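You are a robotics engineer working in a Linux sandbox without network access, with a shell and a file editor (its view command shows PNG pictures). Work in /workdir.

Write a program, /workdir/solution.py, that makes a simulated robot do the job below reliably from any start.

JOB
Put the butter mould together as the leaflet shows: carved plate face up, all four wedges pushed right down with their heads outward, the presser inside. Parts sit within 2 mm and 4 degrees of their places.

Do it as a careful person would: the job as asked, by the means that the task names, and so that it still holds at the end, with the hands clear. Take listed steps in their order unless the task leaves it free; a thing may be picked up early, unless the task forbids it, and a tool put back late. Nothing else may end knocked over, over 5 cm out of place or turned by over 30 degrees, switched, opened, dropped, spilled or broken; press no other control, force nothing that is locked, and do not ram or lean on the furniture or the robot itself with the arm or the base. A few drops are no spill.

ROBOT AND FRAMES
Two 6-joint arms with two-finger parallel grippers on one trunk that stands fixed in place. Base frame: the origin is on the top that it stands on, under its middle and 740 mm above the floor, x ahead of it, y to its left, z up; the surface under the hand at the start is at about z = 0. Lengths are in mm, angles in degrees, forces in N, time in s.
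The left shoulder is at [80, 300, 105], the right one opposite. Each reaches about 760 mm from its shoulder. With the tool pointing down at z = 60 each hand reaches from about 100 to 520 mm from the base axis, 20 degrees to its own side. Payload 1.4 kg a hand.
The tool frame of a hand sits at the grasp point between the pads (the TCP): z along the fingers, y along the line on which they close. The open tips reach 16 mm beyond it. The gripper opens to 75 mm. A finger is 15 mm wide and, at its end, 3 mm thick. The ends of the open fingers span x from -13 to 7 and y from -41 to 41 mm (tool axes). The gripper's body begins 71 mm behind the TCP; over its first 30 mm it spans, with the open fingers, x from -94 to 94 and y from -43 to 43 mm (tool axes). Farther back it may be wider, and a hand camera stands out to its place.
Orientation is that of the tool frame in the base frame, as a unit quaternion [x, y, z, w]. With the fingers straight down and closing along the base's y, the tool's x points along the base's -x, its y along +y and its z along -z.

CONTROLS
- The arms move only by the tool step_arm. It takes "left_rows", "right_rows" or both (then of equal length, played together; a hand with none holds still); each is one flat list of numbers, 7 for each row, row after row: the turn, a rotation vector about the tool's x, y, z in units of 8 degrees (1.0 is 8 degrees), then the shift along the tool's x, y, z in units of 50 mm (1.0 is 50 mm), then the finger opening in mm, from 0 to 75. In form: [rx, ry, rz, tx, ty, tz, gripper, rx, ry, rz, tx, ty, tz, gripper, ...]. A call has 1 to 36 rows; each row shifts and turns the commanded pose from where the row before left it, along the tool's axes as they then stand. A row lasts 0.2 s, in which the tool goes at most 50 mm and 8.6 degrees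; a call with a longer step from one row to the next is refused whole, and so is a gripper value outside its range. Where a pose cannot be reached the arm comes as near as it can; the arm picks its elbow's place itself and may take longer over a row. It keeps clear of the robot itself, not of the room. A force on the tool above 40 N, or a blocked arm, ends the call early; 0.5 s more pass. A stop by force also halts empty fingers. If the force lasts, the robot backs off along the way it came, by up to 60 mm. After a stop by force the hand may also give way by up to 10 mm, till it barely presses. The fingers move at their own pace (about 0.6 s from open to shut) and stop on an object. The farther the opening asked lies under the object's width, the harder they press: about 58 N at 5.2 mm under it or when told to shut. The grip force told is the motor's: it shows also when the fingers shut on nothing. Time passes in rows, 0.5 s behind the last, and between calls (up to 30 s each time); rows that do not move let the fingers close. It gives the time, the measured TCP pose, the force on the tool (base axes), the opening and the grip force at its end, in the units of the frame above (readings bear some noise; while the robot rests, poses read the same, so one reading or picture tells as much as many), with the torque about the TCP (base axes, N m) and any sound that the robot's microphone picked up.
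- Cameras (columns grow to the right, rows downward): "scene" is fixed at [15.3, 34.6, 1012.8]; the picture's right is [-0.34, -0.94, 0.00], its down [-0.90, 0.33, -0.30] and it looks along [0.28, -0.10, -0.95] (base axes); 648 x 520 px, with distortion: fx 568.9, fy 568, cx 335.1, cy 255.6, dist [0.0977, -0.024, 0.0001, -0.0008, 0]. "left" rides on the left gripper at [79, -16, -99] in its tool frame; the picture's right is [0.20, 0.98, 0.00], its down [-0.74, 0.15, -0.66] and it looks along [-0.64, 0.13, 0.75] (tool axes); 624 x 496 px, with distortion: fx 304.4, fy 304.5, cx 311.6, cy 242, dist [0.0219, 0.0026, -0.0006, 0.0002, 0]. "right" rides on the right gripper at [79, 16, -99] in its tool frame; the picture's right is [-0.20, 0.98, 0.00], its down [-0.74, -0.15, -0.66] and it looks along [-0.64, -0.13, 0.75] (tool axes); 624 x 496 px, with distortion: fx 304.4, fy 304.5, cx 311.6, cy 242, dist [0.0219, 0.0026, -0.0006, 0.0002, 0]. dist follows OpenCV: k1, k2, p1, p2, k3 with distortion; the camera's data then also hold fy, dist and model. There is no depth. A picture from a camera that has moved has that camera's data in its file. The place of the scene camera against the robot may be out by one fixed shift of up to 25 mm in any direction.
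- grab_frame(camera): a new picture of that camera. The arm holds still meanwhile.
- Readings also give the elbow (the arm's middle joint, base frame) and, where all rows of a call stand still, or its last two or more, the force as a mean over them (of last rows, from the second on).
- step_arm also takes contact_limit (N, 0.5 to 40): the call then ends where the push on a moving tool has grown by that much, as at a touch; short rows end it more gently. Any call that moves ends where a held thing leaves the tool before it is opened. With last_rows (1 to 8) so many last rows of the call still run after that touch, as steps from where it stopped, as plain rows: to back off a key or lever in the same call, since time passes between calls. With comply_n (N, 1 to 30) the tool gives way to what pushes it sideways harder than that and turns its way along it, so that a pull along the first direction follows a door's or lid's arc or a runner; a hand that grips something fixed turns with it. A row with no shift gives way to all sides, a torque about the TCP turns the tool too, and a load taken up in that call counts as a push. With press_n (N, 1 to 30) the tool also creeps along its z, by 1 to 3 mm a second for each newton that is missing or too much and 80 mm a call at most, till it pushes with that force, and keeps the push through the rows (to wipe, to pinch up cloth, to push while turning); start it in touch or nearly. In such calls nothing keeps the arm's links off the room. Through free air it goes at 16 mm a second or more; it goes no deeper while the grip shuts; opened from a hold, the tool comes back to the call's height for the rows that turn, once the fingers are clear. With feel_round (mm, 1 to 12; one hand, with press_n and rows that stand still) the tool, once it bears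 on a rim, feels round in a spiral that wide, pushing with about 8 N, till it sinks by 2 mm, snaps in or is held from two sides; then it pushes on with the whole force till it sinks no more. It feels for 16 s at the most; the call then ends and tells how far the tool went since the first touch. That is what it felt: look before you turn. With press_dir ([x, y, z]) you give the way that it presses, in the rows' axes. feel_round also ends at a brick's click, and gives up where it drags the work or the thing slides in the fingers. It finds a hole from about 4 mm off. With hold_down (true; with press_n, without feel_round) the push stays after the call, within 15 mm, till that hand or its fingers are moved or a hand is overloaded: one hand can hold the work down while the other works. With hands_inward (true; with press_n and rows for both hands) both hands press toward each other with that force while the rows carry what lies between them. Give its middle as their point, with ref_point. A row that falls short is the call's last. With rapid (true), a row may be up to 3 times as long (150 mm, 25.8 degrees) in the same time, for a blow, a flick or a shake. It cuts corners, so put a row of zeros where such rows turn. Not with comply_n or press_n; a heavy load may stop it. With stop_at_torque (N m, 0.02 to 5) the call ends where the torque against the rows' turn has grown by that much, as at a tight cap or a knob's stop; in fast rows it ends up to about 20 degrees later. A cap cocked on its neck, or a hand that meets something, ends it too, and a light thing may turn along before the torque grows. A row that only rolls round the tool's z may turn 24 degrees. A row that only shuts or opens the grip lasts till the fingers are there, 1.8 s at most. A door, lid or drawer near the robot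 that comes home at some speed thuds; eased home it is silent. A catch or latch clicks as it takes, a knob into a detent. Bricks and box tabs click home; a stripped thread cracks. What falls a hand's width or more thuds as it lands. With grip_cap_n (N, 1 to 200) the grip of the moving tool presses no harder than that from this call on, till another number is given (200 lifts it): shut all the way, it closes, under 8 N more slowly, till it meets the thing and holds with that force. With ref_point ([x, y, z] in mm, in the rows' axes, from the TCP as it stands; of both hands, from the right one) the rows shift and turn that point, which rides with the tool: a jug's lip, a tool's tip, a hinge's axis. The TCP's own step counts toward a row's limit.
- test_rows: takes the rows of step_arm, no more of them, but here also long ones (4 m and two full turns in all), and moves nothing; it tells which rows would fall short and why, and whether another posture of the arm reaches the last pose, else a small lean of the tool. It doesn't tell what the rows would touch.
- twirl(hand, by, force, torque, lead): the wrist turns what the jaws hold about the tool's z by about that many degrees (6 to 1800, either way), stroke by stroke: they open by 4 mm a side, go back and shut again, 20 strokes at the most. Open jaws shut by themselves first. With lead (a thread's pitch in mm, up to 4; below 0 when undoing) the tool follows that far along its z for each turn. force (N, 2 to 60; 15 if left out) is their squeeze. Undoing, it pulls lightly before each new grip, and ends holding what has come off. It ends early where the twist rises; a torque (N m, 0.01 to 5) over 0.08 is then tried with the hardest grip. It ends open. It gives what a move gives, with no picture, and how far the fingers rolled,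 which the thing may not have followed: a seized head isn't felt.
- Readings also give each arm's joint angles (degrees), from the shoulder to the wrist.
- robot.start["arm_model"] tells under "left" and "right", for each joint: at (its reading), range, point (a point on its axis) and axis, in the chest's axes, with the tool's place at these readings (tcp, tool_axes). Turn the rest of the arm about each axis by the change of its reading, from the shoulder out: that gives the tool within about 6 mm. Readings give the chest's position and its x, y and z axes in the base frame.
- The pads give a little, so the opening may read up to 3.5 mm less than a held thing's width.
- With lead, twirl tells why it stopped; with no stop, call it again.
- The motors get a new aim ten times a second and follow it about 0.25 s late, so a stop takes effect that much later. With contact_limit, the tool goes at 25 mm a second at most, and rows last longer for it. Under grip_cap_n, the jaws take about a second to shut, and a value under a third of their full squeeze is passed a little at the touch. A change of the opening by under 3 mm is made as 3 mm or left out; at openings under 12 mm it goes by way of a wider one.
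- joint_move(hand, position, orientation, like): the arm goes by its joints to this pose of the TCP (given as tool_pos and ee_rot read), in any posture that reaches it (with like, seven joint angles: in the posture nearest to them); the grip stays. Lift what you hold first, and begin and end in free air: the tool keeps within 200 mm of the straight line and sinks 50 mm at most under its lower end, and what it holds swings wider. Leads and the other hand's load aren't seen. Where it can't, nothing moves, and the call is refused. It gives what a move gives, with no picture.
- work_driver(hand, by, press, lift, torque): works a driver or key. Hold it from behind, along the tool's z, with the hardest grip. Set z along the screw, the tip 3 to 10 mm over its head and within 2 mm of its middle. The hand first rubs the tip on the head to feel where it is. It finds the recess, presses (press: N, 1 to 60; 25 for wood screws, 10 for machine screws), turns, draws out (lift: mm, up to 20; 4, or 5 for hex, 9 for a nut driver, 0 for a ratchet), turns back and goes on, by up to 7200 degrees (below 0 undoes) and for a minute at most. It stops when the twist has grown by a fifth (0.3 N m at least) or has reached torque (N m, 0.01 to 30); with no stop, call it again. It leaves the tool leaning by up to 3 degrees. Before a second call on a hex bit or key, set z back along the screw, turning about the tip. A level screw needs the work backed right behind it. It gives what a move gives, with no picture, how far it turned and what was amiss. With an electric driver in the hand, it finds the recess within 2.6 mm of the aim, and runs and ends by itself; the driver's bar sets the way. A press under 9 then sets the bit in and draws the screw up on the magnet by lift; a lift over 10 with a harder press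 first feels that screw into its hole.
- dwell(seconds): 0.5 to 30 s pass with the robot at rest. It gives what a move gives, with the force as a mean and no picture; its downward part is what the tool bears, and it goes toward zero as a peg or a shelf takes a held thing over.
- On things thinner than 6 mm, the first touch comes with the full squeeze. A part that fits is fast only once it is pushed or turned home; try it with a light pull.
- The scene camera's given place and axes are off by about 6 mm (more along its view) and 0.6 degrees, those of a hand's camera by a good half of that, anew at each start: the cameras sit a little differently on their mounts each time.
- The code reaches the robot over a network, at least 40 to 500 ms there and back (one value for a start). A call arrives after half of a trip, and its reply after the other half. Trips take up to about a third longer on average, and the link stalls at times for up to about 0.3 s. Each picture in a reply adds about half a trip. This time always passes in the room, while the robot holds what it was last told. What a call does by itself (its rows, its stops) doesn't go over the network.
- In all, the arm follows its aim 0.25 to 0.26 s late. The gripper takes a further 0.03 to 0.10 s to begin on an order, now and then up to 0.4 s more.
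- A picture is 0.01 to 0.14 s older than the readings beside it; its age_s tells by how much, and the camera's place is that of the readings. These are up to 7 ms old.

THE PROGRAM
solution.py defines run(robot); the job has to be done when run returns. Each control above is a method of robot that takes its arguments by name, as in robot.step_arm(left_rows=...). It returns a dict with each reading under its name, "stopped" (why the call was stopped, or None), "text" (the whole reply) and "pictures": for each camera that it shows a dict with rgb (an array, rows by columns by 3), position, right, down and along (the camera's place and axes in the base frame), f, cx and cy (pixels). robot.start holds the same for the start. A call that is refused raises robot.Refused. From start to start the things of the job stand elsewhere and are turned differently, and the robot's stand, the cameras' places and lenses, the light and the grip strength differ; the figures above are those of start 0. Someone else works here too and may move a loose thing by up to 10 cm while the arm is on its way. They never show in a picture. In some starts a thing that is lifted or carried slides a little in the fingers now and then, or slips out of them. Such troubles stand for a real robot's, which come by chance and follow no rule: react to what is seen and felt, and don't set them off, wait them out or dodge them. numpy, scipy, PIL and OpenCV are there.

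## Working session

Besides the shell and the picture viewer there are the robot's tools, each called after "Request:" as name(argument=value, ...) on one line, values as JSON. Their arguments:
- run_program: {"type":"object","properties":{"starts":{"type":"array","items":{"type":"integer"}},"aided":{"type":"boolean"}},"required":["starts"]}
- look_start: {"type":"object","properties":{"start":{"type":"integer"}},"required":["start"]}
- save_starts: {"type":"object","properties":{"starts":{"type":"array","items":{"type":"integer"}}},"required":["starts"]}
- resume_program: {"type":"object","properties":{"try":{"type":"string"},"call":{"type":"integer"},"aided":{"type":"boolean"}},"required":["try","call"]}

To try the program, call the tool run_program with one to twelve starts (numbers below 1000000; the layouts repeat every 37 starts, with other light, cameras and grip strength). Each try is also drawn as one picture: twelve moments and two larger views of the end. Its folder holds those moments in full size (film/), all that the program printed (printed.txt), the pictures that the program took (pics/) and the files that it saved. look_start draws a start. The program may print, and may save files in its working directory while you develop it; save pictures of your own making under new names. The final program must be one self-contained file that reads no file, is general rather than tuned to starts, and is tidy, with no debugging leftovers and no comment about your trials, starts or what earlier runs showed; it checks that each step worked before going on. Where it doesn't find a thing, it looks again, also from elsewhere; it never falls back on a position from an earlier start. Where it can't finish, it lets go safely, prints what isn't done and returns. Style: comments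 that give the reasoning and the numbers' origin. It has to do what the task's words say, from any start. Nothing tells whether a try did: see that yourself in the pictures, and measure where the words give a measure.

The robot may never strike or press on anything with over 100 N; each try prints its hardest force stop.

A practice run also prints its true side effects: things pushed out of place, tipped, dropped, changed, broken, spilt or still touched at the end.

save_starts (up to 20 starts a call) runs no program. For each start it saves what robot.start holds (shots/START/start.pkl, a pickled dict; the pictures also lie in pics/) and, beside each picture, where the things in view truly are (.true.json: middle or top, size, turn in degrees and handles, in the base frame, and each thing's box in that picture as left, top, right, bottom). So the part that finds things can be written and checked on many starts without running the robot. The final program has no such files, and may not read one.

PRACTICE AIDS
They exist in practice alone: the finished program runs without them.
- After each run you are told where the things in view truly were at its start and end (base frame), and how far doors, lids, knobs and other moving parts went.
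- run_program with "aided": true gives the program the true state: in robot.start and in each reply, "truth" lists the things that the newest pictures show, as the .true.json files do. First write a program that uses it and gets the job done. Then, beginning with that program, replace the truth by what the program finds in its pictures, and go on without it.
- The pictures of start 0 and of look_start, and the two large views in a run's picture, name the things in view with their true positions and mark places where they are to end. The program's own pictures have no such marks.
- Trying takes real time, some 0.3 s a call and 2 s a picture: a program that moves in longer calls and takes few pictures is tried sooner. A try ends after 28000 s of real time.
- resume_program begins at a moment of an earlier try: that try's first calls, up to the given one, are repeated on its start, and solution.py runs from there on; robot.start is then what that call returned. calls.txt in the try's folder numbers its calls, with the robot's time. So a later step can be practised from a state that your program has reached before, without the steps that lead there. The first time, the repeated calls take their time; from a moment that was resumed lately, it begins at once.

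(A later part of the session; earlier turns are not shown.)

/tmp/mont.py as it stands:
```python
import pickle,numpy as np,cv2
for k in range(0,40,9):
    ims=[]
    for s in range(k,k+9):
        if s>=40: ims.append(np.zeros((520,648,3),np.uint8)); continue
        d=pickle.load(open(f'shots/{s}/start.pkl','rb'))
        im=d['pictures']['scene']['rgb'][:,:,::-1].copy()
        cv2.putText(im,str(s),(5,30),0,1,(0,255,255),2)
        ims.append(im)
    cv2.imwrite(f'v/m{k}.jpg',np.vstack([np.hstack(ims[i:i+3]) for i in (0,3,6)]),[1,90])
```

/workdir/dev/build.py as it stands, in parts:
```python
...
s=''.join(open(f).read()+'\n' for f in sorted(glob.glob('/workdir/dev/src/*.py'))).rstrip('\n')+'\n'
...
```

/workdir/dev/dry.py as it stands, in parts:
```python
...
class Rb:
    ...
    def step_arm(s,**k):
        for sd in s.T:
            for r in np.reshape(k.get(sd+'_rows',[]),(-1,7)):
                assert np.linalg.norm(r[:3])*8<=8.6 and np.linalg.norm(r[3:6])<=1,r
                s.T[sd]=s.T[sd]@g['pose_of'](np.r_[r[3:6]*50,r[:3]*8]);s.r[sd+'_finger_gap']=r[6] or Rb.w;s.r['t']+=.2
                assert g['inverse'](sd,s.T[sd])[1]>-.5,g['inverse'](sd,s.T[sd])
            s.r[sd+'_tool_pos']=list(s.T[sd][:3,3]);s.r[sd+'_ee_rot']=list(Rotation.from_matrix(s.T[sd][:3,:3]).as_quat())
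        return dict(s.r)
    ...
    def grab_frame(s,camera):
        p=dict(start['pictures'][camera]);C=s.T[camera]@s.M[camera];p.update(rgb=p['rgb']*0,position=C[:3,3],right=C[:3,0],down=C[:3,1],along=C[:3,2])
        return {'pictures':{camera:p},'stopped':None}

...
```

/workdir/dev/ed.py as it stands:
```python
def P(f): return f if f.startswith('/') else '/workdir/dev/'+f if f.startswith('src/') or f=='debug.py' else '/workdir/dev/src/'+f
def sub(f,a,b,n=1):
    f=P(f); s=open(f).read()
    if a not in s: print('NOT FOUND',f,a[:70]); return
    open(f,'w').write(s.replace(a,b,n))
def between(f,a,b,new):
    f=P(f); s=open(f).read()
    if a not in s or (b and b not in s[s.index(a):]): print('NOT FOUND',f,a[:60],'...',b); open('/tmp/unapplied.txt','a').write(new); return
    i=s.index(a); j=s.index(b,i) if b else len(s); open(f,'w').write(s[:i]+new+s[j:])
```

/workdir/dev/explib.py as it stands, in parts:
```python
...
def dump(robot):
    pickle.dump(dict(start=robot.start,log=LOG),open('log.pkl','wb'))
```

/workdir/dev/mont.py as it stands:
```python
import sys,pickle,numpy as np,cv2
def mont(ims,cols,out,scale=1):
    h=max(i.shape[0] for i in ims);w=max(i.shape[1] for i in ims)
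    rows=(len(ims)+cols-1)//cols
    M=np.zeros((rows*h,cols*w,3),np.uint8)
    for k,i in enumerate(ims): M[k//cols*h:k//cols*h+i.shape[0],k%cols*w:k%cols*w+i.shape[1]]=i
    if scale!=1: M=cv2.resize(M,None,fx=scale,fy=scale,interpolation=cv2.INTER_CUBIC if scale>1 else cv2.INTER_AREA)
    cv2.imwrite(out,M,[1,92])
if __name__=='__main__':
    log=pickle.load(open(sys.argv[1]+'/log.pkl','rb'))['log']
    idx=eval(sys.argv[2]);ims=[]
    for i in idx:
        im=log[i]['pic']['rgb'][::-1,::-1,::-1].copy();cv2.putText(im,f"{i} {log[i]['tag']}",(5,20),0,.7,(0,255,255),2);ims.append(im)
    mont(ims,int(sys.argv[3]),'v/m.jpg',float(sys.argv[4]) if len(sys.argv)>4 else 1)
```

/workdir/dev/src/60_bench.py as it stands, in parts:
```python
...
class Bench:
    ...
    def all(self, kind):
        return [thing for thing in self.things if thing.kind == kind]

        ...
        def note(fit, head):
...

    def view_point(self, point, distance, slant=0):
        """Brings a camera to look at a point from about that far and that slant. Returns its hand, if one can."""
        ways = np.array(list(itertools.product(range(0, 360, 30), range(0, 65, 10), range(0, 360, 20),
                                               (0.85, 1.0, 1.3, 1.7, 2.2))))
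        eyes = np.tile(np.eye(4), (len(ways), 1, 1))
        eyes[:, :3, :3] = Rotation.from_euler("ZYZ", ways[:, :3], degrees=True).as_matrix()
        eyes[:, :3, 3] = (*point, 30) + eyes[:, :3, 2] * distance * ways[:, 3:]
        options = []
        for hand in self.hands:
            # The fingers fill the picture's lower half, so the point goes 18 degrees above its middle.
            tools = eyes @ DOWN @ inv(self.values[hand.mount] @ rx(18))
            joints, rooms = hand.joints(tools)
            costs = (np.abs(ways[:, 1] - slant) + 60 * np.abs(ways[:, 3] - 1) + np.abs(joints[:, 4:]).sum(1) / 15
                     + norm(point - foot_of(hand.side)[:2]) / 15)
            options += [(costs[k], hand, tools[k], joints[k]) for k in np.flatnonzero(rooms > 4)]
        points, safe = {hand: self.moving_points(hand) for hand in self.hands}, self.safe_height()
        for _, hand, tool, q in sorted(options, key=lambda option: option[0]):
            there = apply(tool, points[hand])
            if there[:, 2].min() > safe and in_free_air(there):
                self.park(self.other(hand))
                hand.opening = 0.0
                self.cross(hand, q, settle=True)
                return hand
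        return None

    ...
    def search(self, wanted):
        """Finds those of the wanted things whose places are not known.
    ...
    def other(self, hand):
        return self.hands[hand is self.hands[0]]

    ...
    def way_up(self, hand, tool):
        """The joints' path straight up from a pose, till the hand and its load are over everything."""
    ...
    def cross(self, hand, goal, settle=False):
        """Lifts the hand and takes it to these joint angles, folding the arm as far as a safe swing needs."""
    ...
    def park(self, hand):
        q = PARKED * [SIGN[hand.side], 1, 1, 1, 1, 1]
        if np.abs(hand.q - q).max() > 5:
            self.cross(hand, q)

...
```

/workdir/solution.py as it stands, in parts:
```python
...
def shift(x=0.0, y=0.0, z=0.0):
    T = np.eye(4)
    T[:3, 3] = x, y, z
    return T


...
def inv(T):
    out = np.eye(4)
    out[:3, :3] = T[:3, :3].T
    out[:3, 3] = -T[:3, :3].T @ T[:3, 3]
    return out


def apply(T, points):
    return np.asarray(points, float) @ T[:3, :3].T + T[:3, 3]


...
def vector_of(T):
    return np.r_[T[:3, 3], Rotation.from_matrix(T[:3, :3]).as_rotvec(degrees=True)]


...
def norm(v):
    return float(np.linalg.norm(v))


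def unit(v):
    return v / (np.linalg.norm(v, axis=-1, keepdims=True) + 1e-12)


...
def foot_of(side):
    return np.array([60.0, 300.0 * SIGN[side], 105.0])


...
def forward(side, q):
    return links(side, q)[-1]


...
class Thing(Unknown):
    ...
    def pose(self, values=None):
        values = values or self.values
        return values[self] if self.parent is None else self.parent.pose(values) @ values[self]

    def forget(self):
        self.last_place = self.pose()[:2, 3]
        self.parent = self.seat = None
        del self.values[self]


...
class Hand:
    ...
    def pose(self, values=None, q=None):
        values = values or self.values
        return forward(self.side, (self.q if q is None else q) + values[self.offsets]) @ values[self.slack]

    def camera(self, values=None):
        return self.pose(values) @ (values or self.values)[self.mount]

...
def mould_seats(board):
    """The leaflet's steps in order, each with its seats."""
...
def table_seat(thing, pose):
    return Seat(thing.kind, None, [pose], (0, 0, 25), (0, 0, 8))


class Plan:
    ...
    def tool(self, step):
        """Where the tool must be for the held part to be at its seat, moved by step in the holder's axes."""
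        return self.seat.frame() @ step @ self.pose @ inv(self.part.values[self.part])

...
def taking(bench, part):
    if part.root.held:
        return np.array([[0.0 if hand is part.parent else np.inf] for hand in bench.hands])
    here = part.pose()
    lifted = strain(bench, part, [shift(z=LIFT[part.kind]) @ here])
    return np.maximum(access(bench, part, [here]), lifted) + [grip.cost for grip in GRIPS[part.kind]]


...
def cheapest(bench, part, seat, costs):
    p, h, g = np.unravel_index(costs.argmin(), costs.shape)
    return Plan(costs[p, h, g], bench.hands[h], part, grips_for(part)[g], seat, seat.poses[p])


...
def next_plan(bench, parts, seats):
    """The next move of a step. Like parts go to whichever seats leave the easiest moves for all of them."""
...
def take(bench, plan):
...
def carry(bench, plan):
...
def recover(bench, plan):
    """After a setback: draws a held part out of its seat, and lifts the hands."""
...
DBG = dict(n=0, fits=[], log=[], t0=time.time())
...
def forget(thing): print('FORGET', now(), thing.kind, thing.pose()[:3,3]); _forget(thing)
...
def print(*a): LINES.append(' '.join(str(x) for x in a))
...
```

```bash
cd /workdir/dev; cat build.py; python3 - <<'E'
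from ed import *
sub('60_bench.py','''    def view_point(self, point, distance, slant=0):
        """Brings a camera to look at a point from about that far and that slant. Returns its hand, if one can."""''','''    def view_point(self, point, distance, slant=0, used=()):
        """Brings a camera to look at a point from about that far and that slant, unlike the cameras in used.

        Returns its hand, if one can.
        """''')
sub('60_bench.py','''        options = []
        for hand in self.hands:
            # The fingers fill''','''        alike = sum(np.exp(15 * (eyes[:, :3, 2] @ unit(camera[:3, 3] - (*point, 30)) - 1)) for camera in used)
        options = []
        for hand in self.hands:
            # The fingers fill''')
sub('60_bench.py','''+ norm(point - foot_of(hand.side)[:2]) / 15)''','''+ norm(point - foot_of(hand.side)[:2]) / 15 + 100 * alike)''')
E
cat > drop.py <<'E'

# ===== drop experiment =====
def snapshot(bench):
    keys = list(bench.belief.slots)
    return dict(values=[bench.values.get(k) for k in keys], cov=bench.belief.covariance.copy(),
        parents=[bench.things.index(t.parent) if t.parent in bench.things else None for t in bench.things],
        seated=[t.seat is not None for t in bench.things], hands=[(h.q.copy(), h.q_seen.copy(), h.gap) for h in bench.hands], start={k:v for k,v in bench.robot.start.items()})
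def drop(bench, plan, rng, n):
    take(bench, plan); hand, part = plan.hand, plan.part
    if 'park' not in DBG: bench.park(bench.other(hand))
    row = rng.choice([1,2,2,3,3,4,4,5,7])
    play0 = Hand.play; got = []
    hand.play = lambda aims, **o: got.extend(aims)
    bench.cross(hand, bench.way_up(hand, plan.tool(shift(*plan.seat.hover)))[-1]); del hand.play
    aims = got[:row+5]; rows = []; hand.load = None
    for k, aim in enumerate(aims):
        step = vector_of(inv(forward(hand.side, hand.aim)) @ forward(hand.side, aim))
        rows += [*step[3:] / 8, *step[:3] / 50, 0 if k < row else hand.load_gap + 5]; hand.aim = aim
    hand.opening = hand.load_gap + 5
    reply = bench.robot.step_arm(**{hand.side + "_rows": [float(x) for x in rows]}); hand.note(reply)
    if reply['stopped']: hand.aim = hand.q.copy()
    T = hand.pose(q=aims[min(row, len(aims)-1)]) @ bench.values[part]
    part.forget(); site = apply(T, part.solid.middle)[:2]
    out = dict(kind=part.kind, index=bench.things.index(part), row=row, release=T, site=site, state=snapshot(bench), pics=[]); used = []
    for k in range(4):
        h = bench.view_point(site, 300, 25, used)
        if not h: break
        reply = bench.robot.grab_frame(camera=h.side); pic = reply['pictures'][h.side]
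        out['pics'].append((h.side, h.gap, pic, reply.get('truth'))); used.append(h.camera())
    pickle.dump(out, open('drop%d.pkl'%n,'wb')); print('DROP', part.kind, row, T[:3,3])
def _run(robot):
    bench = Bench(robot); seed = int(abs(sum(t['centre'][0]*7+t['centre'][1] for t in robot.start['truth']))); rng = np.random.default_rng(seed)
    bench.search(bench.things); steps = mould_seats(bench.board); n = 0
    k = rng.integers(4); order = [1,1,2,2]
    for i in range(k+1):
        seats = steps[order[i]]; parts = bench.all(seats[0].kind)
        plan = next_plan(bench, [p for p in parts if not p.seat], [s for s in seats if all(s is not p.seat for p in parts)])
        if i < k: carry(bench, plan)
        else: drop(bench, plan, rng, 0)
    for n, kind in enumerate(('wedge', 'presser' if seed % 2 else 'plate'), 1):
        try:
            parts = bench.all(kind); seats = [s for s in steps if s[0].kind == kind][0]
            plan = next_plan(bench, parts, seats)
            if plan.part.kind == 'block':
                c = taking(bench, parts[1]); plan = cheapest(bench, parts[1], table_seat(parts[1], shift(300, 0)), c[None])
            drop(bench, plan, rng, n)
        except Setback as e: print('SKIP', kind, e); recover(bench, None)
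E
python3 build.py debug; cat drop.py >> ../solution.py; python3 -c "import ast;ast.parse(open('/workdir/solution.py').read())"; cat dry.py | head -50
```

```text
import glob,sys
s=''.join(open(f).read()+'\n' for f in sorted(glob.glob('/workdir/dev/src/*.py'))).rstrip('\n')+'\n'
while '\n\n\n\n' in s: s=s.replace('\n\n\n\n','\n\n\n')
for f in sys.argv[1:]: s+=open('/workdir/dev/'+f+'.py').read()
compile(s,'solution.py','exec')
open('/workdir/solution.py','w').write(s)
"""Runs solution.py on an ideal robot without pictures: catches typos and reach errors."""
import sys,pickle,os,numpy as np
from scipy.spatial.transform import Rotation
os.makedirs('/tmp/dry',exist_ok=True)
g={};exec(compile(open('/workdir/solution.py').read(),'/workdir/solution.py','exec'),g)
S=int(sys.argv[1]);start=pickle.load(open(f'/workdir/shots/{S}/start.pkl','rb'));start['truth']=pickle.load(open('/workdir/dev/layouts.pkl','rb'))[S%37]
os.chdir('/tmp/dry')
class Rb:
    class Refused(Exception): pass
    def __init__(s):
        s.start=start;s.r={k:v for k,v in start.items() if k not in('pictures','truth')};s.r['stopped']=None;s.T={};s.n=0
        for sd in('left','right'):
            T=g['shift'](*start[sd+'_tool_pos']);T[:3,:3]=Rotation.from_quat(start[sd+'_ee_rot']).as_matrix();s.T[sd]=T
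        s.M={sd:g['inv'](s.T[sd])@g['View'](start['pictures'][sd]).given for sd in s.T}
    def step_arm(s,**k):
        for sd in s.T:
            for r in np.reshape(k.get(sd+'_rows',[]),(-1,7)):
                assert np.linalg.norm(r[:3])*8<=8.6 and np.linalg.norm(r[3:6])<=1,r
                s.T[sd]=s.T[sd]@g['pose_of'](np.r_[r[3:6]*50,r[:3]*8]);s.r[sd+'_finger_gap']=r[6] or Rb.w;s.r['t']+=.2
                assert g['inverse'](sd,s.T[sd])[1]>-.5,g['inverse'](sd,s.T[sd])
            s.r[sd+'_tool_pos']=list(s.T[sd][:3,3]);s.r[sd+'_ee_rot']=list(Rotation.from_matrix(s.T[sd][:3,:3]).as_quat())
        return dict(s.r)
    def dwell(s,seconds): return dict(s.r)
    def grab_frame(s,camera):
        p=dict(start['pictures'][camera]);C=s.T[camera]@s.M[camera];p.update(rgb=p['rgb']*0,position=C[:3,3],right=C[:3,0],down=C[:3,1],along=C[:3,2])
        return {'pictures':{camera:p},'stopped':None}

def search(self,wanted):
    if not self.board.known: g['truth_survey'](self,start['truth'])
g['Bench'].search=search
def look(self,hand,doubtful=(),view=None): return {}
g['Bench'].look=look
_grasp=g['grasp']
def grasp(b,p):
    Rb.w=p.grip.width; _grasp(b,p)
g['grasp']=grasp
Rb.w=0
r=Rb();g['run'](r);print('t',r.r['t'])
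```

Request:
run_program(starts=[18,19,20,21,22,23,24,25,26,27,28,29], aided=true)

```text
start 18: the program ran to its end; ended at 295 s after 150 calls; force stops 0; side effects: none; picture: runs/018_start18/film.png
truly, at the start (base frame, mm): mould board middle [254.0, -39.0, 12.0], turned 20.0 degrees; carved plate middle [266.0, -297.0, 6.0], turned -121.0 degrees; mould side middle [257.0, 250.0, 43.0], turned -113.0 degrees; arched mould end middle [353.0, 210.0, 46.0], turned -23.0 degrees; wedge middle [469.0, -227.0, 43.0], turned -112.0 degrees; wedge middle [455.0, -262.0, 43.0], turned -112.0 degrees; mould side middle [305.0, 230.0, 43.0], turned -113.0 degrees; arched mould end middle [400.0, 189.0, 46.0], turned -23.0 degrees; wedge middle [441.0, -298.0, 43.0], turned -112.0 degrees; wedge middle [426.0, -333.0, 43.0], turned -112.0 degrees; butter presser middle [330.0, -498.0, 42.0], turned -81.0 degrees; wedge block middle [449.0, -277.0, 15.0], turned -112.0 degrees; drying rack middle [329.0, 220.0, 10.0], turned -23.0 degrees; butter mould leaflet middle [673.0, 27.0, 133.0], turned -89.0 degrees
truly, at the end (base frame, mm): mould board middle [254.0, -39.0, 12.0], turned 20.0 degrees; carved plate middle [281.0, -241.0, 6.0], turned -122.0 degrees; mould side middle [242.0, -5.0, 46.0], turned 20.0 degrees; arched mould end middle [423.0, 170.0, 22.0], turned 157.0 degrees; wedge middle [469.0, -227.0, 43.0], turned -112.0 degrees; wedge middle [455.0, -262.0, 43.0], turned -112.0 degrees; mould side middle [267.0, -73.0, 46.0], turned -160.0 degrees; arched mould end middle [181.0, -65.0, 54.0], turned -160.0 degrees; wedge middle [371.0, -217.0, 4.0], turned -11.0 degrees; wedge middle [426.0, -333.0, 43.0], turned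 -112.0 degrees; butter presser middle [330.0, -498.0, 42.0], turned -81.0 degrees; wedge block middle [449.0, -277.0, 15.0], turned -112.0 degrees; drying rack middle [329.0, 220.0, 10.0], turned -23.0 degrees
6 t217 end [361.32 143.66 126.13] / DROP end 5 [357.58 184.83 122.59] / FORGET c136 t260 wedge [ 382.63 -218.03  143.26] / DROP wedge 2 [ 445.65 -290.43   86.69] / FORGET c148 t291 plate [ 265.53 -297.47    0.  ] / SKIP plate the plate is not where it was / SETBACK c148 t291 the plate is not where it was / END c150 t295 real 337

start 19: the program ran to its end; ended at 372 s after 168 calls; force stops 0; side effects: none; picture: runs/018_start19/film.png
truly, at the start (base frame, mm): mould board middle [270.0, -61.0, 12.0], turned 24.0 degrees; carved plate middle [244.0, -292.0, 6.0], turned 100.0 degrees; mould side middle [336.0, 254.0, 43.0], turned -112.0 degrees; arched mould end middle [432.0, 216.0, 46.0], turned -22.0 degrees; wedge middle [345.0, -240.0, 43.0], turned -75.0 degrees; wedge middle [355.0, -277.0, 43.0], turned -75.0 degrees; mould side middle [384.0, 235.0, 43.0], turned -112.0 degrees; arched mould end middle [481.0, 196.0, 46.0], turned -22.0 degrees; wedge middle [364.0, -313.0, 43.0], turned -75.0 degrees; wedge middle [374.0, -350.0, 43.0], turned -75.0 degrees; butter presser middle [315.0, -540.0, 42.0], turned 130.0 degrees; wedge block middle [359.0, -292.0, 15.0], turned -75.0 degrees; drying rack middle [408.0, 225.0, 10.0], turned -22.0 degrees; butter mould leaflet middle [587.0, -150.0, 133.0], turned -102.0 degrees
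truly, at the end (base frame, mm): mould board middle [270.0, -61.0, 12.0], turned 24.0 degrees; carved plate middle [244.0, -292.0, 6.0], turned 100.0 degrees; mould side middle [256.0, -27.0, 46.0], turned 24.0 degrees; arched mould end middle [200.0, -92.0, 54.0], turned -156.0 degrees; wedge middle [416.0, -219.0, 4.0], turned -97.0 degrees; wedge middle [354.0, -276.0, 43.0], turned -75.0 degrees; mould side middle [286.0, -94.0, 46.0], turned -156.0 degrees; arched mould end middle [450.0, 207.0, 27.0], turned 61.0 degrees; wedge middle [364.0, -313.0, 43.0], turned -75.0 degrees; wedge middle [374.0, -350.0, 43.0], turned -75.0 degrees; butter presser middle [313.0, -539.0, 42.0], turned 129.0 degrees; wedge block middle [358.0, -291.0, 15.0], turned -75.0 degrees; butter mould leaflet middle [587.0, -150.0, 133.0], turned -102.0 degrees; drying rack middle [409.0, 225.0, 10.0], turned -22.0 degrees
rub side 4 z 4.2 / rub side 7 z 5.3 / FORGET c121 t256 end [430.55 171.23 153.82] / DROP end 3 [485.42 191.6  111.63] / FORGET c141 t306 wedge [ 295.47 -199.31  121.28] / DROP wedge 3 [ 343.11 -231.6   121.2 ] / FORGET c160 t349 presser [ 382.45 -392.57  123.35] / DROP presser 4 [ 319.99 -529.05  123.45] / END c168 t371 real 403

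start 20: the program ran to its end; ended at 152 s after 61 calls; force stops 0; side effects: none; picture: runs/018_start20/film.png
truly, at the start (base frame, mm): mould board middle [361.0, 124.0, 12.0], turned -1.0 degrees; carved plate middle [258.0, -43.0, 6.0], turned -95.0 degrees; mould side middle [214.0, 498.0, 43.0], turned -114.0 degrees; arched mould end middle [309.0, 456.0, 46.0], turned -24.0 degrees; wedge middle [417.0, -57.0, 43.0], turned -91.0 degrees; wedge middle [417.0, -95.0, 43.0], turned -91.0 degrees; mould side middle [262.0, 477.0, 43.0], turned -114.0 degrees; arched mould end middle [357.0, 434.0, 46.0], turned -24.0 degrees; wedge middle [416.0, -133.0, 43.0], turned -91.0 degrees; wedge middle [416.0, -171.0, 43.0], turned -91.0 degrees; butter presser middle [257.0, -299.0, 42.0], turned 52.0 degrees; drying rack middle [286.0, 466.0, 10.0], turned -24.0 degrees; wedge block middle [417.0, -111.0, 15.0], turned -91.0 degrees
truly, at the end (base frame, mm): mould board middle [361.0, 124.0, 12.0], turned -1.0 degrees; carved plate middle [258.0, -43.0, 6.0], turned -95.0 degrees; mould side middle [214.0, 498.0, 43.0], turned -114.0 degrees; arched mould end middle [309.0, 456.0, 46.0], turned -24.0 degrees; wedge middle [417.0, -58.0, 43.0], turned -91.0 degrees; wedge middle [416.0, -96.0, 43.0], turned -91.0 degrees; mould side middle [261.0, 474.0, 43.0], turned -114.0 degrees; arched mould end middle [357.0, 434.0, 46.0], turned -24.0 degrees; wedge middle [416.0, -134.0, 43.0], turned -91.0 degrees; wedge middle [415.0, -172.0, 43.0], turned -91.0 degrees; butter presser middle [309.0, -237.0, 42.0], turned 52.0 degrees; wedge block middle [416.0, -111.0, 15.0], turned -91.0 degrees; drying rack middle [286.0, 466.0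, 10.0], turned -24.0 degrees
 side [322.94 406.58 117.69] / DROP side 2 [253.71 477.83  73.78] / FORGET c47 t108 wedge [ 379.53 -126.97  132.31] / DROP wedge 4 [ 403.93 -153.97  138.8 ] / FORGET c59 t150 presser [ 256.13 -298.48    0.  ] / SKIP presser the presser is not where it was / SETBACK c59 t150 the presser is not where it was / END c61 t152 real 161

start 21: the program ran to its end; ended at 258 s after 127 calls; force stops 0; side effects: none; picture: runs/018_start21/film.png
truly, at the start (base frame, mm): mould board middle [290.0, -67.0, 12.0], turned -79.0 degrees; carved plate middle [288.0, -305.0, 6.0], turned -39.0 degrees; mould side middle [265.0, 307.0, 43.0], turned -123.0 degrees; arched mould end middle [353.0, 251.0, 46.0], turned -33.0 degrees; wedge middle [494.0, -210.0, 43.0], turned -105.0 degrees; wedge middle [485.0, -247.0, 43.0], turned -105.0 degrees; mould side middle [309.0, 279.0, 43.0], turned -123.0 degrees; arched mould end middle [397.0, 223.0, 46.0], turned -33.0 degrees; wedge middle [475.0, -284.0, 43.0], turned -105.0 degrees; wedge middle [465.0, -321.0, 43.0], turned -105.0 degrees; butter presser middle [376.0, -460.0, 42.0], turned -100.0 degrees; drying rack middle [331.0, 265.0, 10.0], turned -33.0 degrees; wedge block middle [481.0, -262.0, 15.0], turned -105.0 degrees; butter mould leaflet middle [677.0, -22.0, 133.0], turned -84.0 degrees
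truly, at the end (base frame, mm): mould board middle [290.0, -67.0, 12.0], turned -79.0 degrees; carved plate middle [288.0, -305.0, 6.0], turned -39.0 degrees; mould side middle [326.0, -60.0, 46.0], turned 101.0 degrees; arched mould end middle [352.0, 252.0, 46.0], turned -32.0 degrees; wedge middle [493.0, -210.0, 43.0], turned -105.0 degrees; wedge middle [484.0, -247.0, 43.0], turned -105.0 degrees; mould side middle [255.0, -73.0, 46.0], turned 101.0 degrees; arched mould end middle [397.0, 223.0, 46.0], turned -33.0 degrees; wedge middle [474.0, -284.0, 43.0], turned -104.0 degrees; wedge middle [465.0, -321.0, 43.0], turned -105.0 degrees; butter presser middle [370.0, -460.0, 42.0], turned -100.0 degrees; wedge block middle [480.0, -262.0, 15.0], turned -105.0 degrees; drying rack middle [331.0, 265.0, 10.0], turned -33.0 degrees
rub side 4 z 5.6 / FORGET c80 t154 end [314.3  130.73 120.42] / DROP end 3 [344.99 257.01 113.69] / FORGET c100 t196 wedge [ 435.61 -209.91  159.67] / DROP wedge 1 [ 486.01 -236.21   60.99] / FORGET c119 t237 presser [ 383.35 -366.83  128.87] / DROP presser 2 [ 375.16 -457.8    65.57] / END c127 t258 real 284

start 22: the program ran to its end; ended at 235 s after 84 calls; force stops 0; side effects: none; picture: runs/018_start22/film.png
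truly, at the start (base frame, mm): mould board middle [218.0, -11.0, 12.0], turned -20.0 degrees; carved plate middle [255.0, -300.0, 6.0], turned -108.0 degrees; mould side middle [273.0, 235.0, 43.0], turned -88.0 degrees; arched mould end middle [377.0, 240.0, 46.0], turned 2.0 degrees; wedge middle [404.0, -210.0, 43.0], turned -94.0 degrees; wedge middle [402.0, -248.0, 43.0], turned -94.0 degrees; mould side middle [325.0, 237.0, 43.0], turned -88.0 degrees; arched mould end middle [429.0, 242.0, 46.0], turned 2.0 degrees; wedge middle [399.0, -286.0, 43.0], turned -94.0 degrees; wedge middle [397.0, -324.0, 43.0], turned -94.0 degrees; butter presser middle [302.0, -465.0, 42.0], turned 74.0 degrees; wedge block middle [401.0, -264.0, 15.0], turned -94.0 degrees; drying rack middle [351.0, 238.0, 10.0], turned 2.0 degrees; butter mould leaflet middle [641.0, -162.0, 133.0], turned -75.0 degrees
truly, at the end (base frame, mm): mould board middle [218.0, -11.0, 12.0], turned -20.0 degrees; carved plate middle [281.0, -237.0, 6.0], turned -85.0 degrees; mould side middle [273.0, 235.0, 43.0], turned -88.0 degrees; arched mould end middle [377.0, 240.0, 46.0], turned 2.0 degrees; wedge middle [404.0, -210.0, 43.0], turned -94.0 degrees; wedge middle [401.0, -248.0, 43.0], turned -94.0 degrees; mould side middle [325.0, 237.0, 43.0], turned -88.0 degrees; arched mould end middle [429.0, 242.0, 46.0], turned 2.0 degrees; wedge middle [355.0, -260.0, 21.0], turned 93.0 degrees; wedge middle [396.0, -324.0, 43.0], turned -94.0 degrees; butter presser middle [302.0, -465.0, 42.0], turned 74.0 degrees; wedge block middle [400.0, -264.0, 15.0], turned -94.0 degrees; drying rack middle [351.0, 238.0, 10.0], turned 2.0 degrees
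FORGET c35 t104 side [322.32 206.4  119.33] / DROP side 1 [328.15 244.77  46.29] / FORGET c56 t154 wedge [ 382.41 -193.49  135.89] / DROP wedge 3 [ 417.46 -266.45  126.31] / FORGET c75 t202 plate [ 291.41 -117.55  123.47] / DROP plate 7 [ 301.11 -214.91  123.35] / END c84 t234 real 219

start 23: the program ran to its end; ended at 99 s after 29 calls; force stops 0; side effects: none; picture: runs/018_start23/film.png
truly, at the start (base frame, mm): mould board middle [307.0, -21.0, 12.0], turned -149.0 degrees; carved plate middle [358.0, -344.0, 6.0], turned -93.0 degrees; mould side middle [309.0, 242.0, 43.0], turned -97.0 degrees; arched mould end middle [412.0, 229.0, 46.0], turned -7.0 degrees; wedge middle [442.0, -209.0, 43.0], turned -87.0 degrees; wedge middle [444.0, -247.0, 43.0], turned -87.0 degrees; mould side middle [360.0, 236.0, 43.0], turned -97.0 degrees; arched mould end middle [463.0, 222.0, 46.0], turned -7.0 degrees; wedge middle [447.0, -285.0, 43.0], turned -87.0 degrees; wedge middle [449.0, -323.0, 43.0], turned -87.0 degrees; butter presser middle [154.0, -437.0, 42.0], turned -150.0 degrees; wedge block middle [445.0, -263.0, 15.0], turned -87.0 degrees; drying rack middle [386.0, 232.0, 10.0], turned -7.0 degrees; butter mould leaflet middle [689.0, -50.0, 133.0], turned -88.0 degrees
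truly, at the end (base frame, mm): mould board middle [307.0, -21.0, 12.0], turned -149.0 degrees; carved plate middle [358.0, -344.0, 6.0], turned -93.0 degrees; mould side middle [309.0, 242.0, 43.0], turned -97.0 degrees; arched mould end middle [412.0, 229.0, 46.0], turned -7.0 degrees; wedge middle [442.0, -209.0, 43.0], turned -87.0 degrees; wedge middle [444.0, -247.0, 43.0], turned -87.0 degrees; mould side middle [360.0, 236.0, 43.0], turned -97.0 degrees; arched mould end middle [463.0, 222.0, 46.0], turned -7.0 degrees; wedge middle [447.0, -285.0, 43.0], turned -87.0 degrees; wedge middle [449.0, -323.0, 43.0], turned -87.0 degrees; butter presser middle [154.0, -437.0, 42.0], turned -150.0 degrees; wedge block middle [445.0, -263.0, 15.0], turned -87.0 degrees
CRASH Setback('left hand out of reach, approached as far as  / END c29 t99 real 106

start 24: the program ran to its end; ended at 255 s after 89 calls; force stops 0; side effects: none; picture: runs/018_start24/film.png
truly, at the start (base frame, mm): mould board middle [310.0, -30.0, 12.0], turned 34.0 degrees; carved plate middle [242.0, -280.0, 6.0], turned -119.0 degrees; mould side middle [350.0, 247.0, 43.0], turned -65.0 degrees; arched mould end middle [444.0, 292.0, 46.0], turned 25.0 degrees; wedge middle [428.0, -215.0, 43.0], turned -89.0 degrees; wedge middle [428.0, -253.0, 43.0], turned -89.0 degrees; mould side middle [397.0, 269.0, 43.0], turned -65.0 degrees; arched mould end middle [491.0, 314.0, 46.0], turned 25.0 degrees; wedge middle [428.0, -291.0, 43.0], turned -89.0 degrees; wedge middle [429.0, -329.0, 43.0], turned -89.0 degrees; butter presser middle [267.0, -467.0, 42.0], turned -18.0 degrees; wedge block middle [428.0, -268.0, 15.0], turned -89.0 degrees; drying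 rack middle [421.0, 281.0, 10.0], turned 25.0 degrees; butter mould leaflet middle [627.0, -121.0, 133.0], turned -94.0 degrees
truly, at the end (base frame, mm): mould board middle [310.0, -30.0, 12.0], turned 34.0 degrees; carved plate middle [242.0, -280.0, 6.0], turned -119.0 degrees; mould side middle [374.0, 247.0, 39.0], turned -65.0 degrees; arched mould end middle [444.0, 292.0, 46.0], turned 25.0 degrees; wedge middle [428.0, -215.0, 43.0], turned -89.0 degrees; wedge middle [428.0, -253.0, 43.0], turned -90.0 degrees; mould side middle [403.0, 272.0, 44.0], turned -65.0 degrees; arched mould end middle [492.0, 314.0, 46.0], turned 25.0 degrees; wedge middle [428.0, -291.0, 43.0], turned -90.0 degrees; wedge middle [429.0, -329.0, 43.0], turned -90.0 degrees; butter presser middle [264.0, -465.0, 42.0], turned -18.0 degrees; wedge block middle [428.0, -268.0, 15.0], turned -90.0 degrees; drying rack middle [421.0, 281.0, 10.0], turned 25.0 degrees
FORGET c41 t130 side [327.23 154.12 121.21] / DROP side 5 [340.69 224.14 118.64] / FORGET c61 t179 wedge [ 356.94 -116.19  125.59] / DROP wedge 2 [ 438.99 -195.04   91.87] / FORGET c80 t224 presser [ 316.01 -420.74  124.12] / DROP presser 1 [ 275.09 -460.69   34.63] / END c89 t255 real 240

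start 25: the program ran to its end; ended at 272 s after 108 calls; force stops 0; side effects: none; picture: runs/018_start25/film.png
truly, at the start (base frame, mm): mould board middle [360.0, -29.0, 12.0], turned -163.0 degrees; carved plate middle [305.0, -288.0, 6.0], turned -117.0 degrees; mould side middle [233.0, 290.0, 43.0], turned -57.0 degrees; arched mould end middle [321.0, 346.0, 46.0], turned 33.0 degrees; wedge middle [453.0, -239.0, 43.0], turned -58.0 degrees; wedge middle [474.0, -271.0, 43.0], turned -58.0 degrees; mould side middle [277.0, 318.0, 43.0], turned -57.0 degrees; arched mould end middle [365.0, 374.0, 46.0], turned 33.0 degrees; wedge middle [494.0, -303.0, 43.0], turned -58.0 degrees; wedge middle [514.0, -335.0, 43.0], turned -58.0 degrees; butter presser middle [371.0, -477.0, 42.0], turned 55.0 degrees; drying rack middle [299.0, 332.0, 10.0], turned 33.0 degrees; butter mould leaflet middle [655.0, 61.0, 133.0], turned -90.0 degrees; wedge block middle [482.0, -284.0, 15.0], turned -58.0 degrees
truly, at the end (base frame, mm): mould board middle [360.0, -29.0, 12.0], turned -163.0 degrees; carved plate middle [311.0, -279.0, 6.0], turned -97.0 degrees; mould side middle [349.0, 6.0, 46.0], turned 17.0 degrees; arched mould end middle [321.0, 346.0, 46.0], turned 33.0 degrees; wedge middle [453.0, -239.0, 43.0], turned -57.0 degrees; wedge middle [473.0, -271.0, 43.0], turned -57.0 degrees; mould side middle [276.0, 319.0, 43.0], turned -58.0 degrees; arched mould end middle [365.0, 374.0, 46.0], turned 33.0 degrees; wedge middle [494.0, -303.0, 43.0], turned -57.0 degrees; wedge middle [514.0, -335.0, 43.0], turned -57.0 degrees; butter presser middle [371.0, -477.0, 42.0], turned 55.0 degrees; drying rack middle [299.0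, 332.0, 10.0], turned 33.0 degrees; wedge block middle [482.0, -284.0, 15.0], turned -57.0 degrees
FORGET c60 t144 side [307.72 302.54 136.22] / DROP side 3 [287.42 315.17 119.96] / FORGET c80 t196 wedge [ 403.64 -194.54  131.58] / DROP wedge 3 [ 446.12 -240.89  125.27] / FORGET c99 t242 plate [ 310.95 -280.87  119.79] / DROP plate 7 [ 308.52 -283.99  120.9 ] / END c108 t271 real 256

start 26: the program ran to its end; ended at 297 s after 143 calls; force stops 0; side effects: none; picture: runs/018_start26/film.png
truly, at the start (base frame, mm): mould board middle [304.0, -23.0, 12.0], turned 15.0 degrees; carved plate middle [332.0, -222.0, 6.0], turned -79.0 degrees; mould side middle [243.0, 275.0, 43.0], turned -112.0 degrees; arched mould end middle [340.0, 237.0, 46.0], turned -22.0 degrees; wedge middle [434.0, -172.0, 43.0], turned -98.0 degrees; wedge middle [428.0, -210.0, 43.0], turned -98.0 degrees; mould side middle [291.0, 256.0, 43.0], turned -112.0 degrees; arched mould end middle [388.0, 218.0, 46.0], turned -22.0 degrees; wedge middle [423.0, -247.0, 43.0], turned -98.0 degrees; wedge middle [417.0, -285.0, 43.0], turned -98.0 degrees; butter presser middle [312.0, -415.0, 42.0], turned -109.0 degrees; wedge block middle [426.0, -225.0, 15.0], turned -98.0 degrees; drying rack middle [316.0, 246.0, 10.0], turned -22.0 degrees; butter mould leaflet middle [603.0, -87.0, 133.0], turned -99.0 degrees
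truly, at the end (base frame, mm): mould board middle [304.0, -23.0, 12.0], turned 15.0 degrees; carved plate middle [332.0, -222.0, 6.0], turned -79.0 degrees; mould side middle [295.0, 12.0, 46.0], turned -165.0 degrees; arched mould end middle [354.0, 170.0, 51.0], turned -2.0 degrees; wedge middle [433.0, -172.0, 43.0], turned -98.0 degrees; wedge middle [474.0, -286.0, 10.0], turned 171.0 degrees; mould side middle [314.0, -58.0, 46.0], turned -165.0 degrees; arched mould end middle [395.0, 220.0, 47.0], turned -22.0 degrees; wedge middle [422.0, -247.0, 43.0], turned -98.0 degrees; wedge middle [417.0, -285.0, 43.0], turned -98.0 degrees; butter presser middle [311.0, -409.0, 42.0], turned -106.0 degrees; wedge block middle [426.0, -225.0, 15.0], turned -98.0 degrees; drying rack middle [316.0, 246.0, 10.0], turned -22.0 degrees; butter mould leaflet middle [603.0, -87.0, 133.0], turned -99.0 degrees
FORGET c94 t187 end [310.21  95.82 124.13] / DROP end 7 [335.93 157.69 122.26] / FORGET c115 t236 wedge [ 353.57 -157.62  118.99] / DROP wedge 2 [ 412.   -216.04   89.32] / FORGET c135 t277 presser [ 343.38 -318.21  119.79] / DROP presser 5 [ 304.03 -397.55  118.54] / END c143 t297 real 318

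start 27: the program ran to its end; ended at 192 s after 75 calls; force stops 0; side effects: none; picture: runs/018_start27/film.png
truly, at the start (base frame, mm): mould board middle [269.0, -55.0, 12.0], turned -156.0 degrees; carved plate middle [380.0, -288.0, 6.0], turned -159.0 degrees; mould side middle [316.0, 261.0, 43.0], turned -93.0 degrees; arched mould end middle [420.0, 256.0, 46.0], turned -3.0 degrees; wedge middle [512.0, -224.0, 43.0], turned -92.0 degrees; wedge middle [511.0, -262.0, 43.0], turned -92.0 degrees; mould side middle [368.0, 259.0, 43.0], turned -93.0 degrees; arched mould end middle [472.0, 253.0, 46.0], turned -3.0 degrees; wedge middle [510.0, -300.0, 43.0], turned -92.0 degrees; wedge middle [509.0, -338.0, 43.0], turned -92.0 degrees; butter presser middle [380.0, -471.0, 42.0], turned 138.0 degrees; drying rack middle [394.0, 257.0, 10.0], turned -3.0 degrees; wedge block middle [511.0, -277.0, 15.0], turned -92.0 degrees; butter mould leaflet middle [676.0, -13.0, 133.0], turned -86.0 degrees
truly, at the end (base frame, mm): mould board middle [269.0, -55.0, 12.0], turned -156.0 degrees; carved plate middle [379.0, -288.0, 6.0], turned -160.0 degrees; mould side middle [316.0, 263.0, 43.0], turned -93.0 degrees; arched mould end middle [420.0, 256.0, 46.0], turned -3.0 degrees; wedge middle [512.0, -224.0, 43.0], turned -92.0 degrees; wedge middle [511.0, -262.0, 43.0], turned -92.0 degrees; mould side middle [368.0, 259.0, 43.0], turned -93.0 degrees; arched mould end middle [472.0, 253.0, 46.0], turned -3.0 degrees; wedge middle [510.0, -300.0, 43.0], turned -92.0 degrees; wedge middle [352.0, -346.0, 4.0], turned -81.0 degrees; butter presser middle [380.0, -471.0, 42.0], turned 138.0 degrees; wedge block middle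 [510.0, -277.0, 15.0], turned -92.0 degrees; drying rack middle [394.0, 257.0, 10.0], turned -3.0 degrees; butter mould leaflet middle [676.0, -13.0, 133.0], turned -86.0 degrees
FORGET c27 t71 side [313.46 241.16 119.32] / DROP side 2 [311.58 260.15  76.3 ] / FORGET c48 t124 wedge [ 397.53 -225.84  184.8 ] / DROP wedge 7 [ 410.68 -297.91  186.99] / FORGET c67 t169 plate [ 373.93 -241.    139.75] / DROP plate 1 [ 391.19 -283.83   36.41] / END c75 t192 real 173

start 28: the program ran to its end; ended at 218 s after 84 calls; force stops 0; side effects: none; picture: runs/018_start28/film.png
truly, at the start (base frame, mm): mould board middle [379.0, 124.0, 12.0], turned -164.0 degrees; carved plate middle [187.0, -74.0, 6.0], turned 157.0 degrees; mould side middle [243.0, 347.0, 43.0], turned -85.0 degrees; arched mould end middle [346.0, 357.0, 46.0], turned 5.0 degrees; wedge middle [480.0, -38.0, 43.0], turned -116.0 degrees; wedge middle [464.0, -72.0, 43.0], turned -116.0 degrees; mould side middle [294.0, 352.0, 43.0], turned -85.0 degrees; arched mould end middle [398.0, 361.0, 46.0], turned 5.0 degrees; wedge middle [447.0, -106.0, 43.0], turned -116.0 degrees; wedge middle [430.0, -140.0, 43.0], turned -116.0 degrees; butter presser middle [325.0, -316.0, 42.0], turned -65.0 degrees; drying rack middle [320.0, 354.0, 10.0], turned 5.0 degrees; wedge block middle [457.0, -86.0, 15.0], turned -116.0 degrees; butter mould leaflet middle [667.0, 165.0, 133.0], turned -90.0 degrees
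truly, at the end (base frame, mm): mould board middle [379.0, 124.0, 12.0], turned -164.0 degrees; carved plate middle [187.0, -74.0, 6.0], turned 157.0 degrees; mould side middle [242.0, 347.0, 43.0], turned -85.0 degrees; arched mould end middle [346.0, 357.0, 46.0], turned 5.0 degrees; wedge middle [480.0, -38.0, 43.0], turned -116.0 degrees; wedge middle [464.0, -72.0, 43.0], turned -116.0 degrees; mould side middle [294.0, 352.0, 43.0], turned -85.0 degrees; arched mould end middle [398.0, 361.0, 46.0], turned 5.0 degrees; wedge middle [447.0, -106.0, 43.0], turned -116.0 degrees; wedge middle [430.0, -140.0, 43.0], turned -116.0 degrees; butter presser middle [318.0, -316.0, 42.0], turned -64.0 degrees; drying rack middle [320.0, 354.0, 10.0], turned 5.0 degrees; wedge block middle [457.0, -86.0, 15.0], turned -116.0 degrees
FORGET c33 t86 side [269.01 335.99 124.64] / DROP side 1 [240.56 347.29  49.29] / FORGET c54 t136 wedge [378.85 -75.18 142.46] / DROP wedge 2 [ 435.91 -131.23   90.05] / FORGET c75 t190 presser [ 353.1  -257.56  146.28] / DROP presser 2 [ 320.54 -316.79   63.22] / END c84 t218 real 211

start 29: the program ran to its end; ended at 248 s after 122 calls; force stops 0; side effects: none; picture: runs/018_start29/film.png
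truly, at the start (base frame, mm): mould board middle [267.0, -24.0, 12.0], turned 30.0 degrees; carved plate middle [339.0, -234.0, 6.0], turned -101.0 degrees; mould side middle [350.0, 365.0, 43.0], turned -121.0 degrees; arched mould end middle [439.0, 311.0, 46.0], turned -31.0 degrees; wedge middle [487.0, -150.0, 43.0], turned -99.0 degrees; wedge middle [481.0, -187.0, 43.0], turned -99.0 degrees; mould side middle [394.0, 338.0, 43.0], turned -121.0 degrees; arched mould end middle [483.0, 284.0, 46.0], turned -31.0 degrees; wedge middle [475.0, -225.0, 43.0], turned -99.0 degrees; wedge middle [469.0, -262.0, 43.0], turned -99.0 degrees; butter presser middle [433.0, -429.0, 42.0], turned 142.0 degrees; drying rack middle [417.0, 325.0, 10.0], turned -31.0 degrees; wedge block middle [479.0, -203.0, 15.0], turned -99.0 degrees; butter mould leaflet middle [655.0, 3.0, 133.0], turned -94.0 degrees
truly, at the end (base frame, mm): mould board middle [267.0, -24.0, 12.0], turned 30.0 degrees; carved plate middle [331.0, -233.0, 6.0], turned -106.0 degrees; mould side middle [285.0, -55.0, 46.0], turned -150.0 degrees; arched mould end middle [440.0, 312.0, 46.0], turned -31.0 degrees; wedge middle [487.0, -150.0, 43.0], turned -99.0 degrees; wedge middle [481.0, -187.0, 43.0], turned -99.0 degrees; mould side middle [248.0, 8.0, 46.0], turned -150.0 degrees; arched mould end middle [483.0, 284.0, 46.0], turned -31.0 degrees; wedge middle [475.0, -225.0, 43.0], turned -99.0 degrees; wedge middle [469.0, -262.0, 43.0], turned -99.0 degrees; butter presser middle [433.0, -429.0, 42.0], turned 142.0 degrees; wedge block middle [479.0, -203.0, 15.0], turned -99.0 degrees; drying rack middle [417.0, 325.0, 10.0], turned -31.0 degrees
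FORGET c75 t137 end [365.34 241.31 176.09] / DROP end 4 [412.24 310.7  144.06] / FORGET c95 t180 wedge [ 364.04 -140.52  152.26] / DROP wedge 3 [ 476.81 -214.34  125.57] / FORGET c114 t226 plate [ 317.11 -241.52  117.6 ] / DROP plate 5 [ 329.73 -239.98  117.05] / END c122 t247 real 269
```

```bash
cd /workdir; tail -22 runs/018_start23/debug.txt | cut -c1-200 | grep -v "^    *[~^]*$" | tail -24; python3 - <<'E'
import pickle,glob,sys,cv2,numpy as np
sys.path.insert(0,'dev')
from mont import mont
ims=[]
for s,n in ((18,0),(19,0),(24,0),(26,0),(22,1),(26,1)):
    D=pickle.load(open('runs/018_start%d/drop%d.pkl'%(s,n),'rb'))
    for side,gap,pic,truth in D['pics']: ims.append(np.ascontiguousarray(pic['rgb'][::-1,::-1,::-1]))
mont(ims,4,'v/m.jpg',0.62)
E
```

```text
    t0 = time.process_time(); _identify(self, *a); record(self, DBG['hand'], 'IDENT', t0)
  File "solution.py", line 1131, in identify
    hand = self.view_point(point, 210 + 1.4 * size, slant)
  File "solution.py", line 1105, in view_point
    self.cross(hand, q, settle=True)
  File "solution.py", line 1237, in cross
    hand.follow(np.vstack([up, *legs]), settle=settle)
  File "solution.py", line 1863, in follow
    _follow(self, path, speed, shaking, settle)
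  File "solution.py", line 851, in follow
    self.play(np.clip(aims, LOWEST + 0.3, HIGHEST - 0.3))
  File "solution.py", line 827, in play
    raise Setback(reply["stopped"] or short[0])
<run_path>.Setback: left hand out of reach, approached as far as the arm can

CRASH Setback('left hand out of reach, approached as far as the arm can')
END c29 t99 real 106
```

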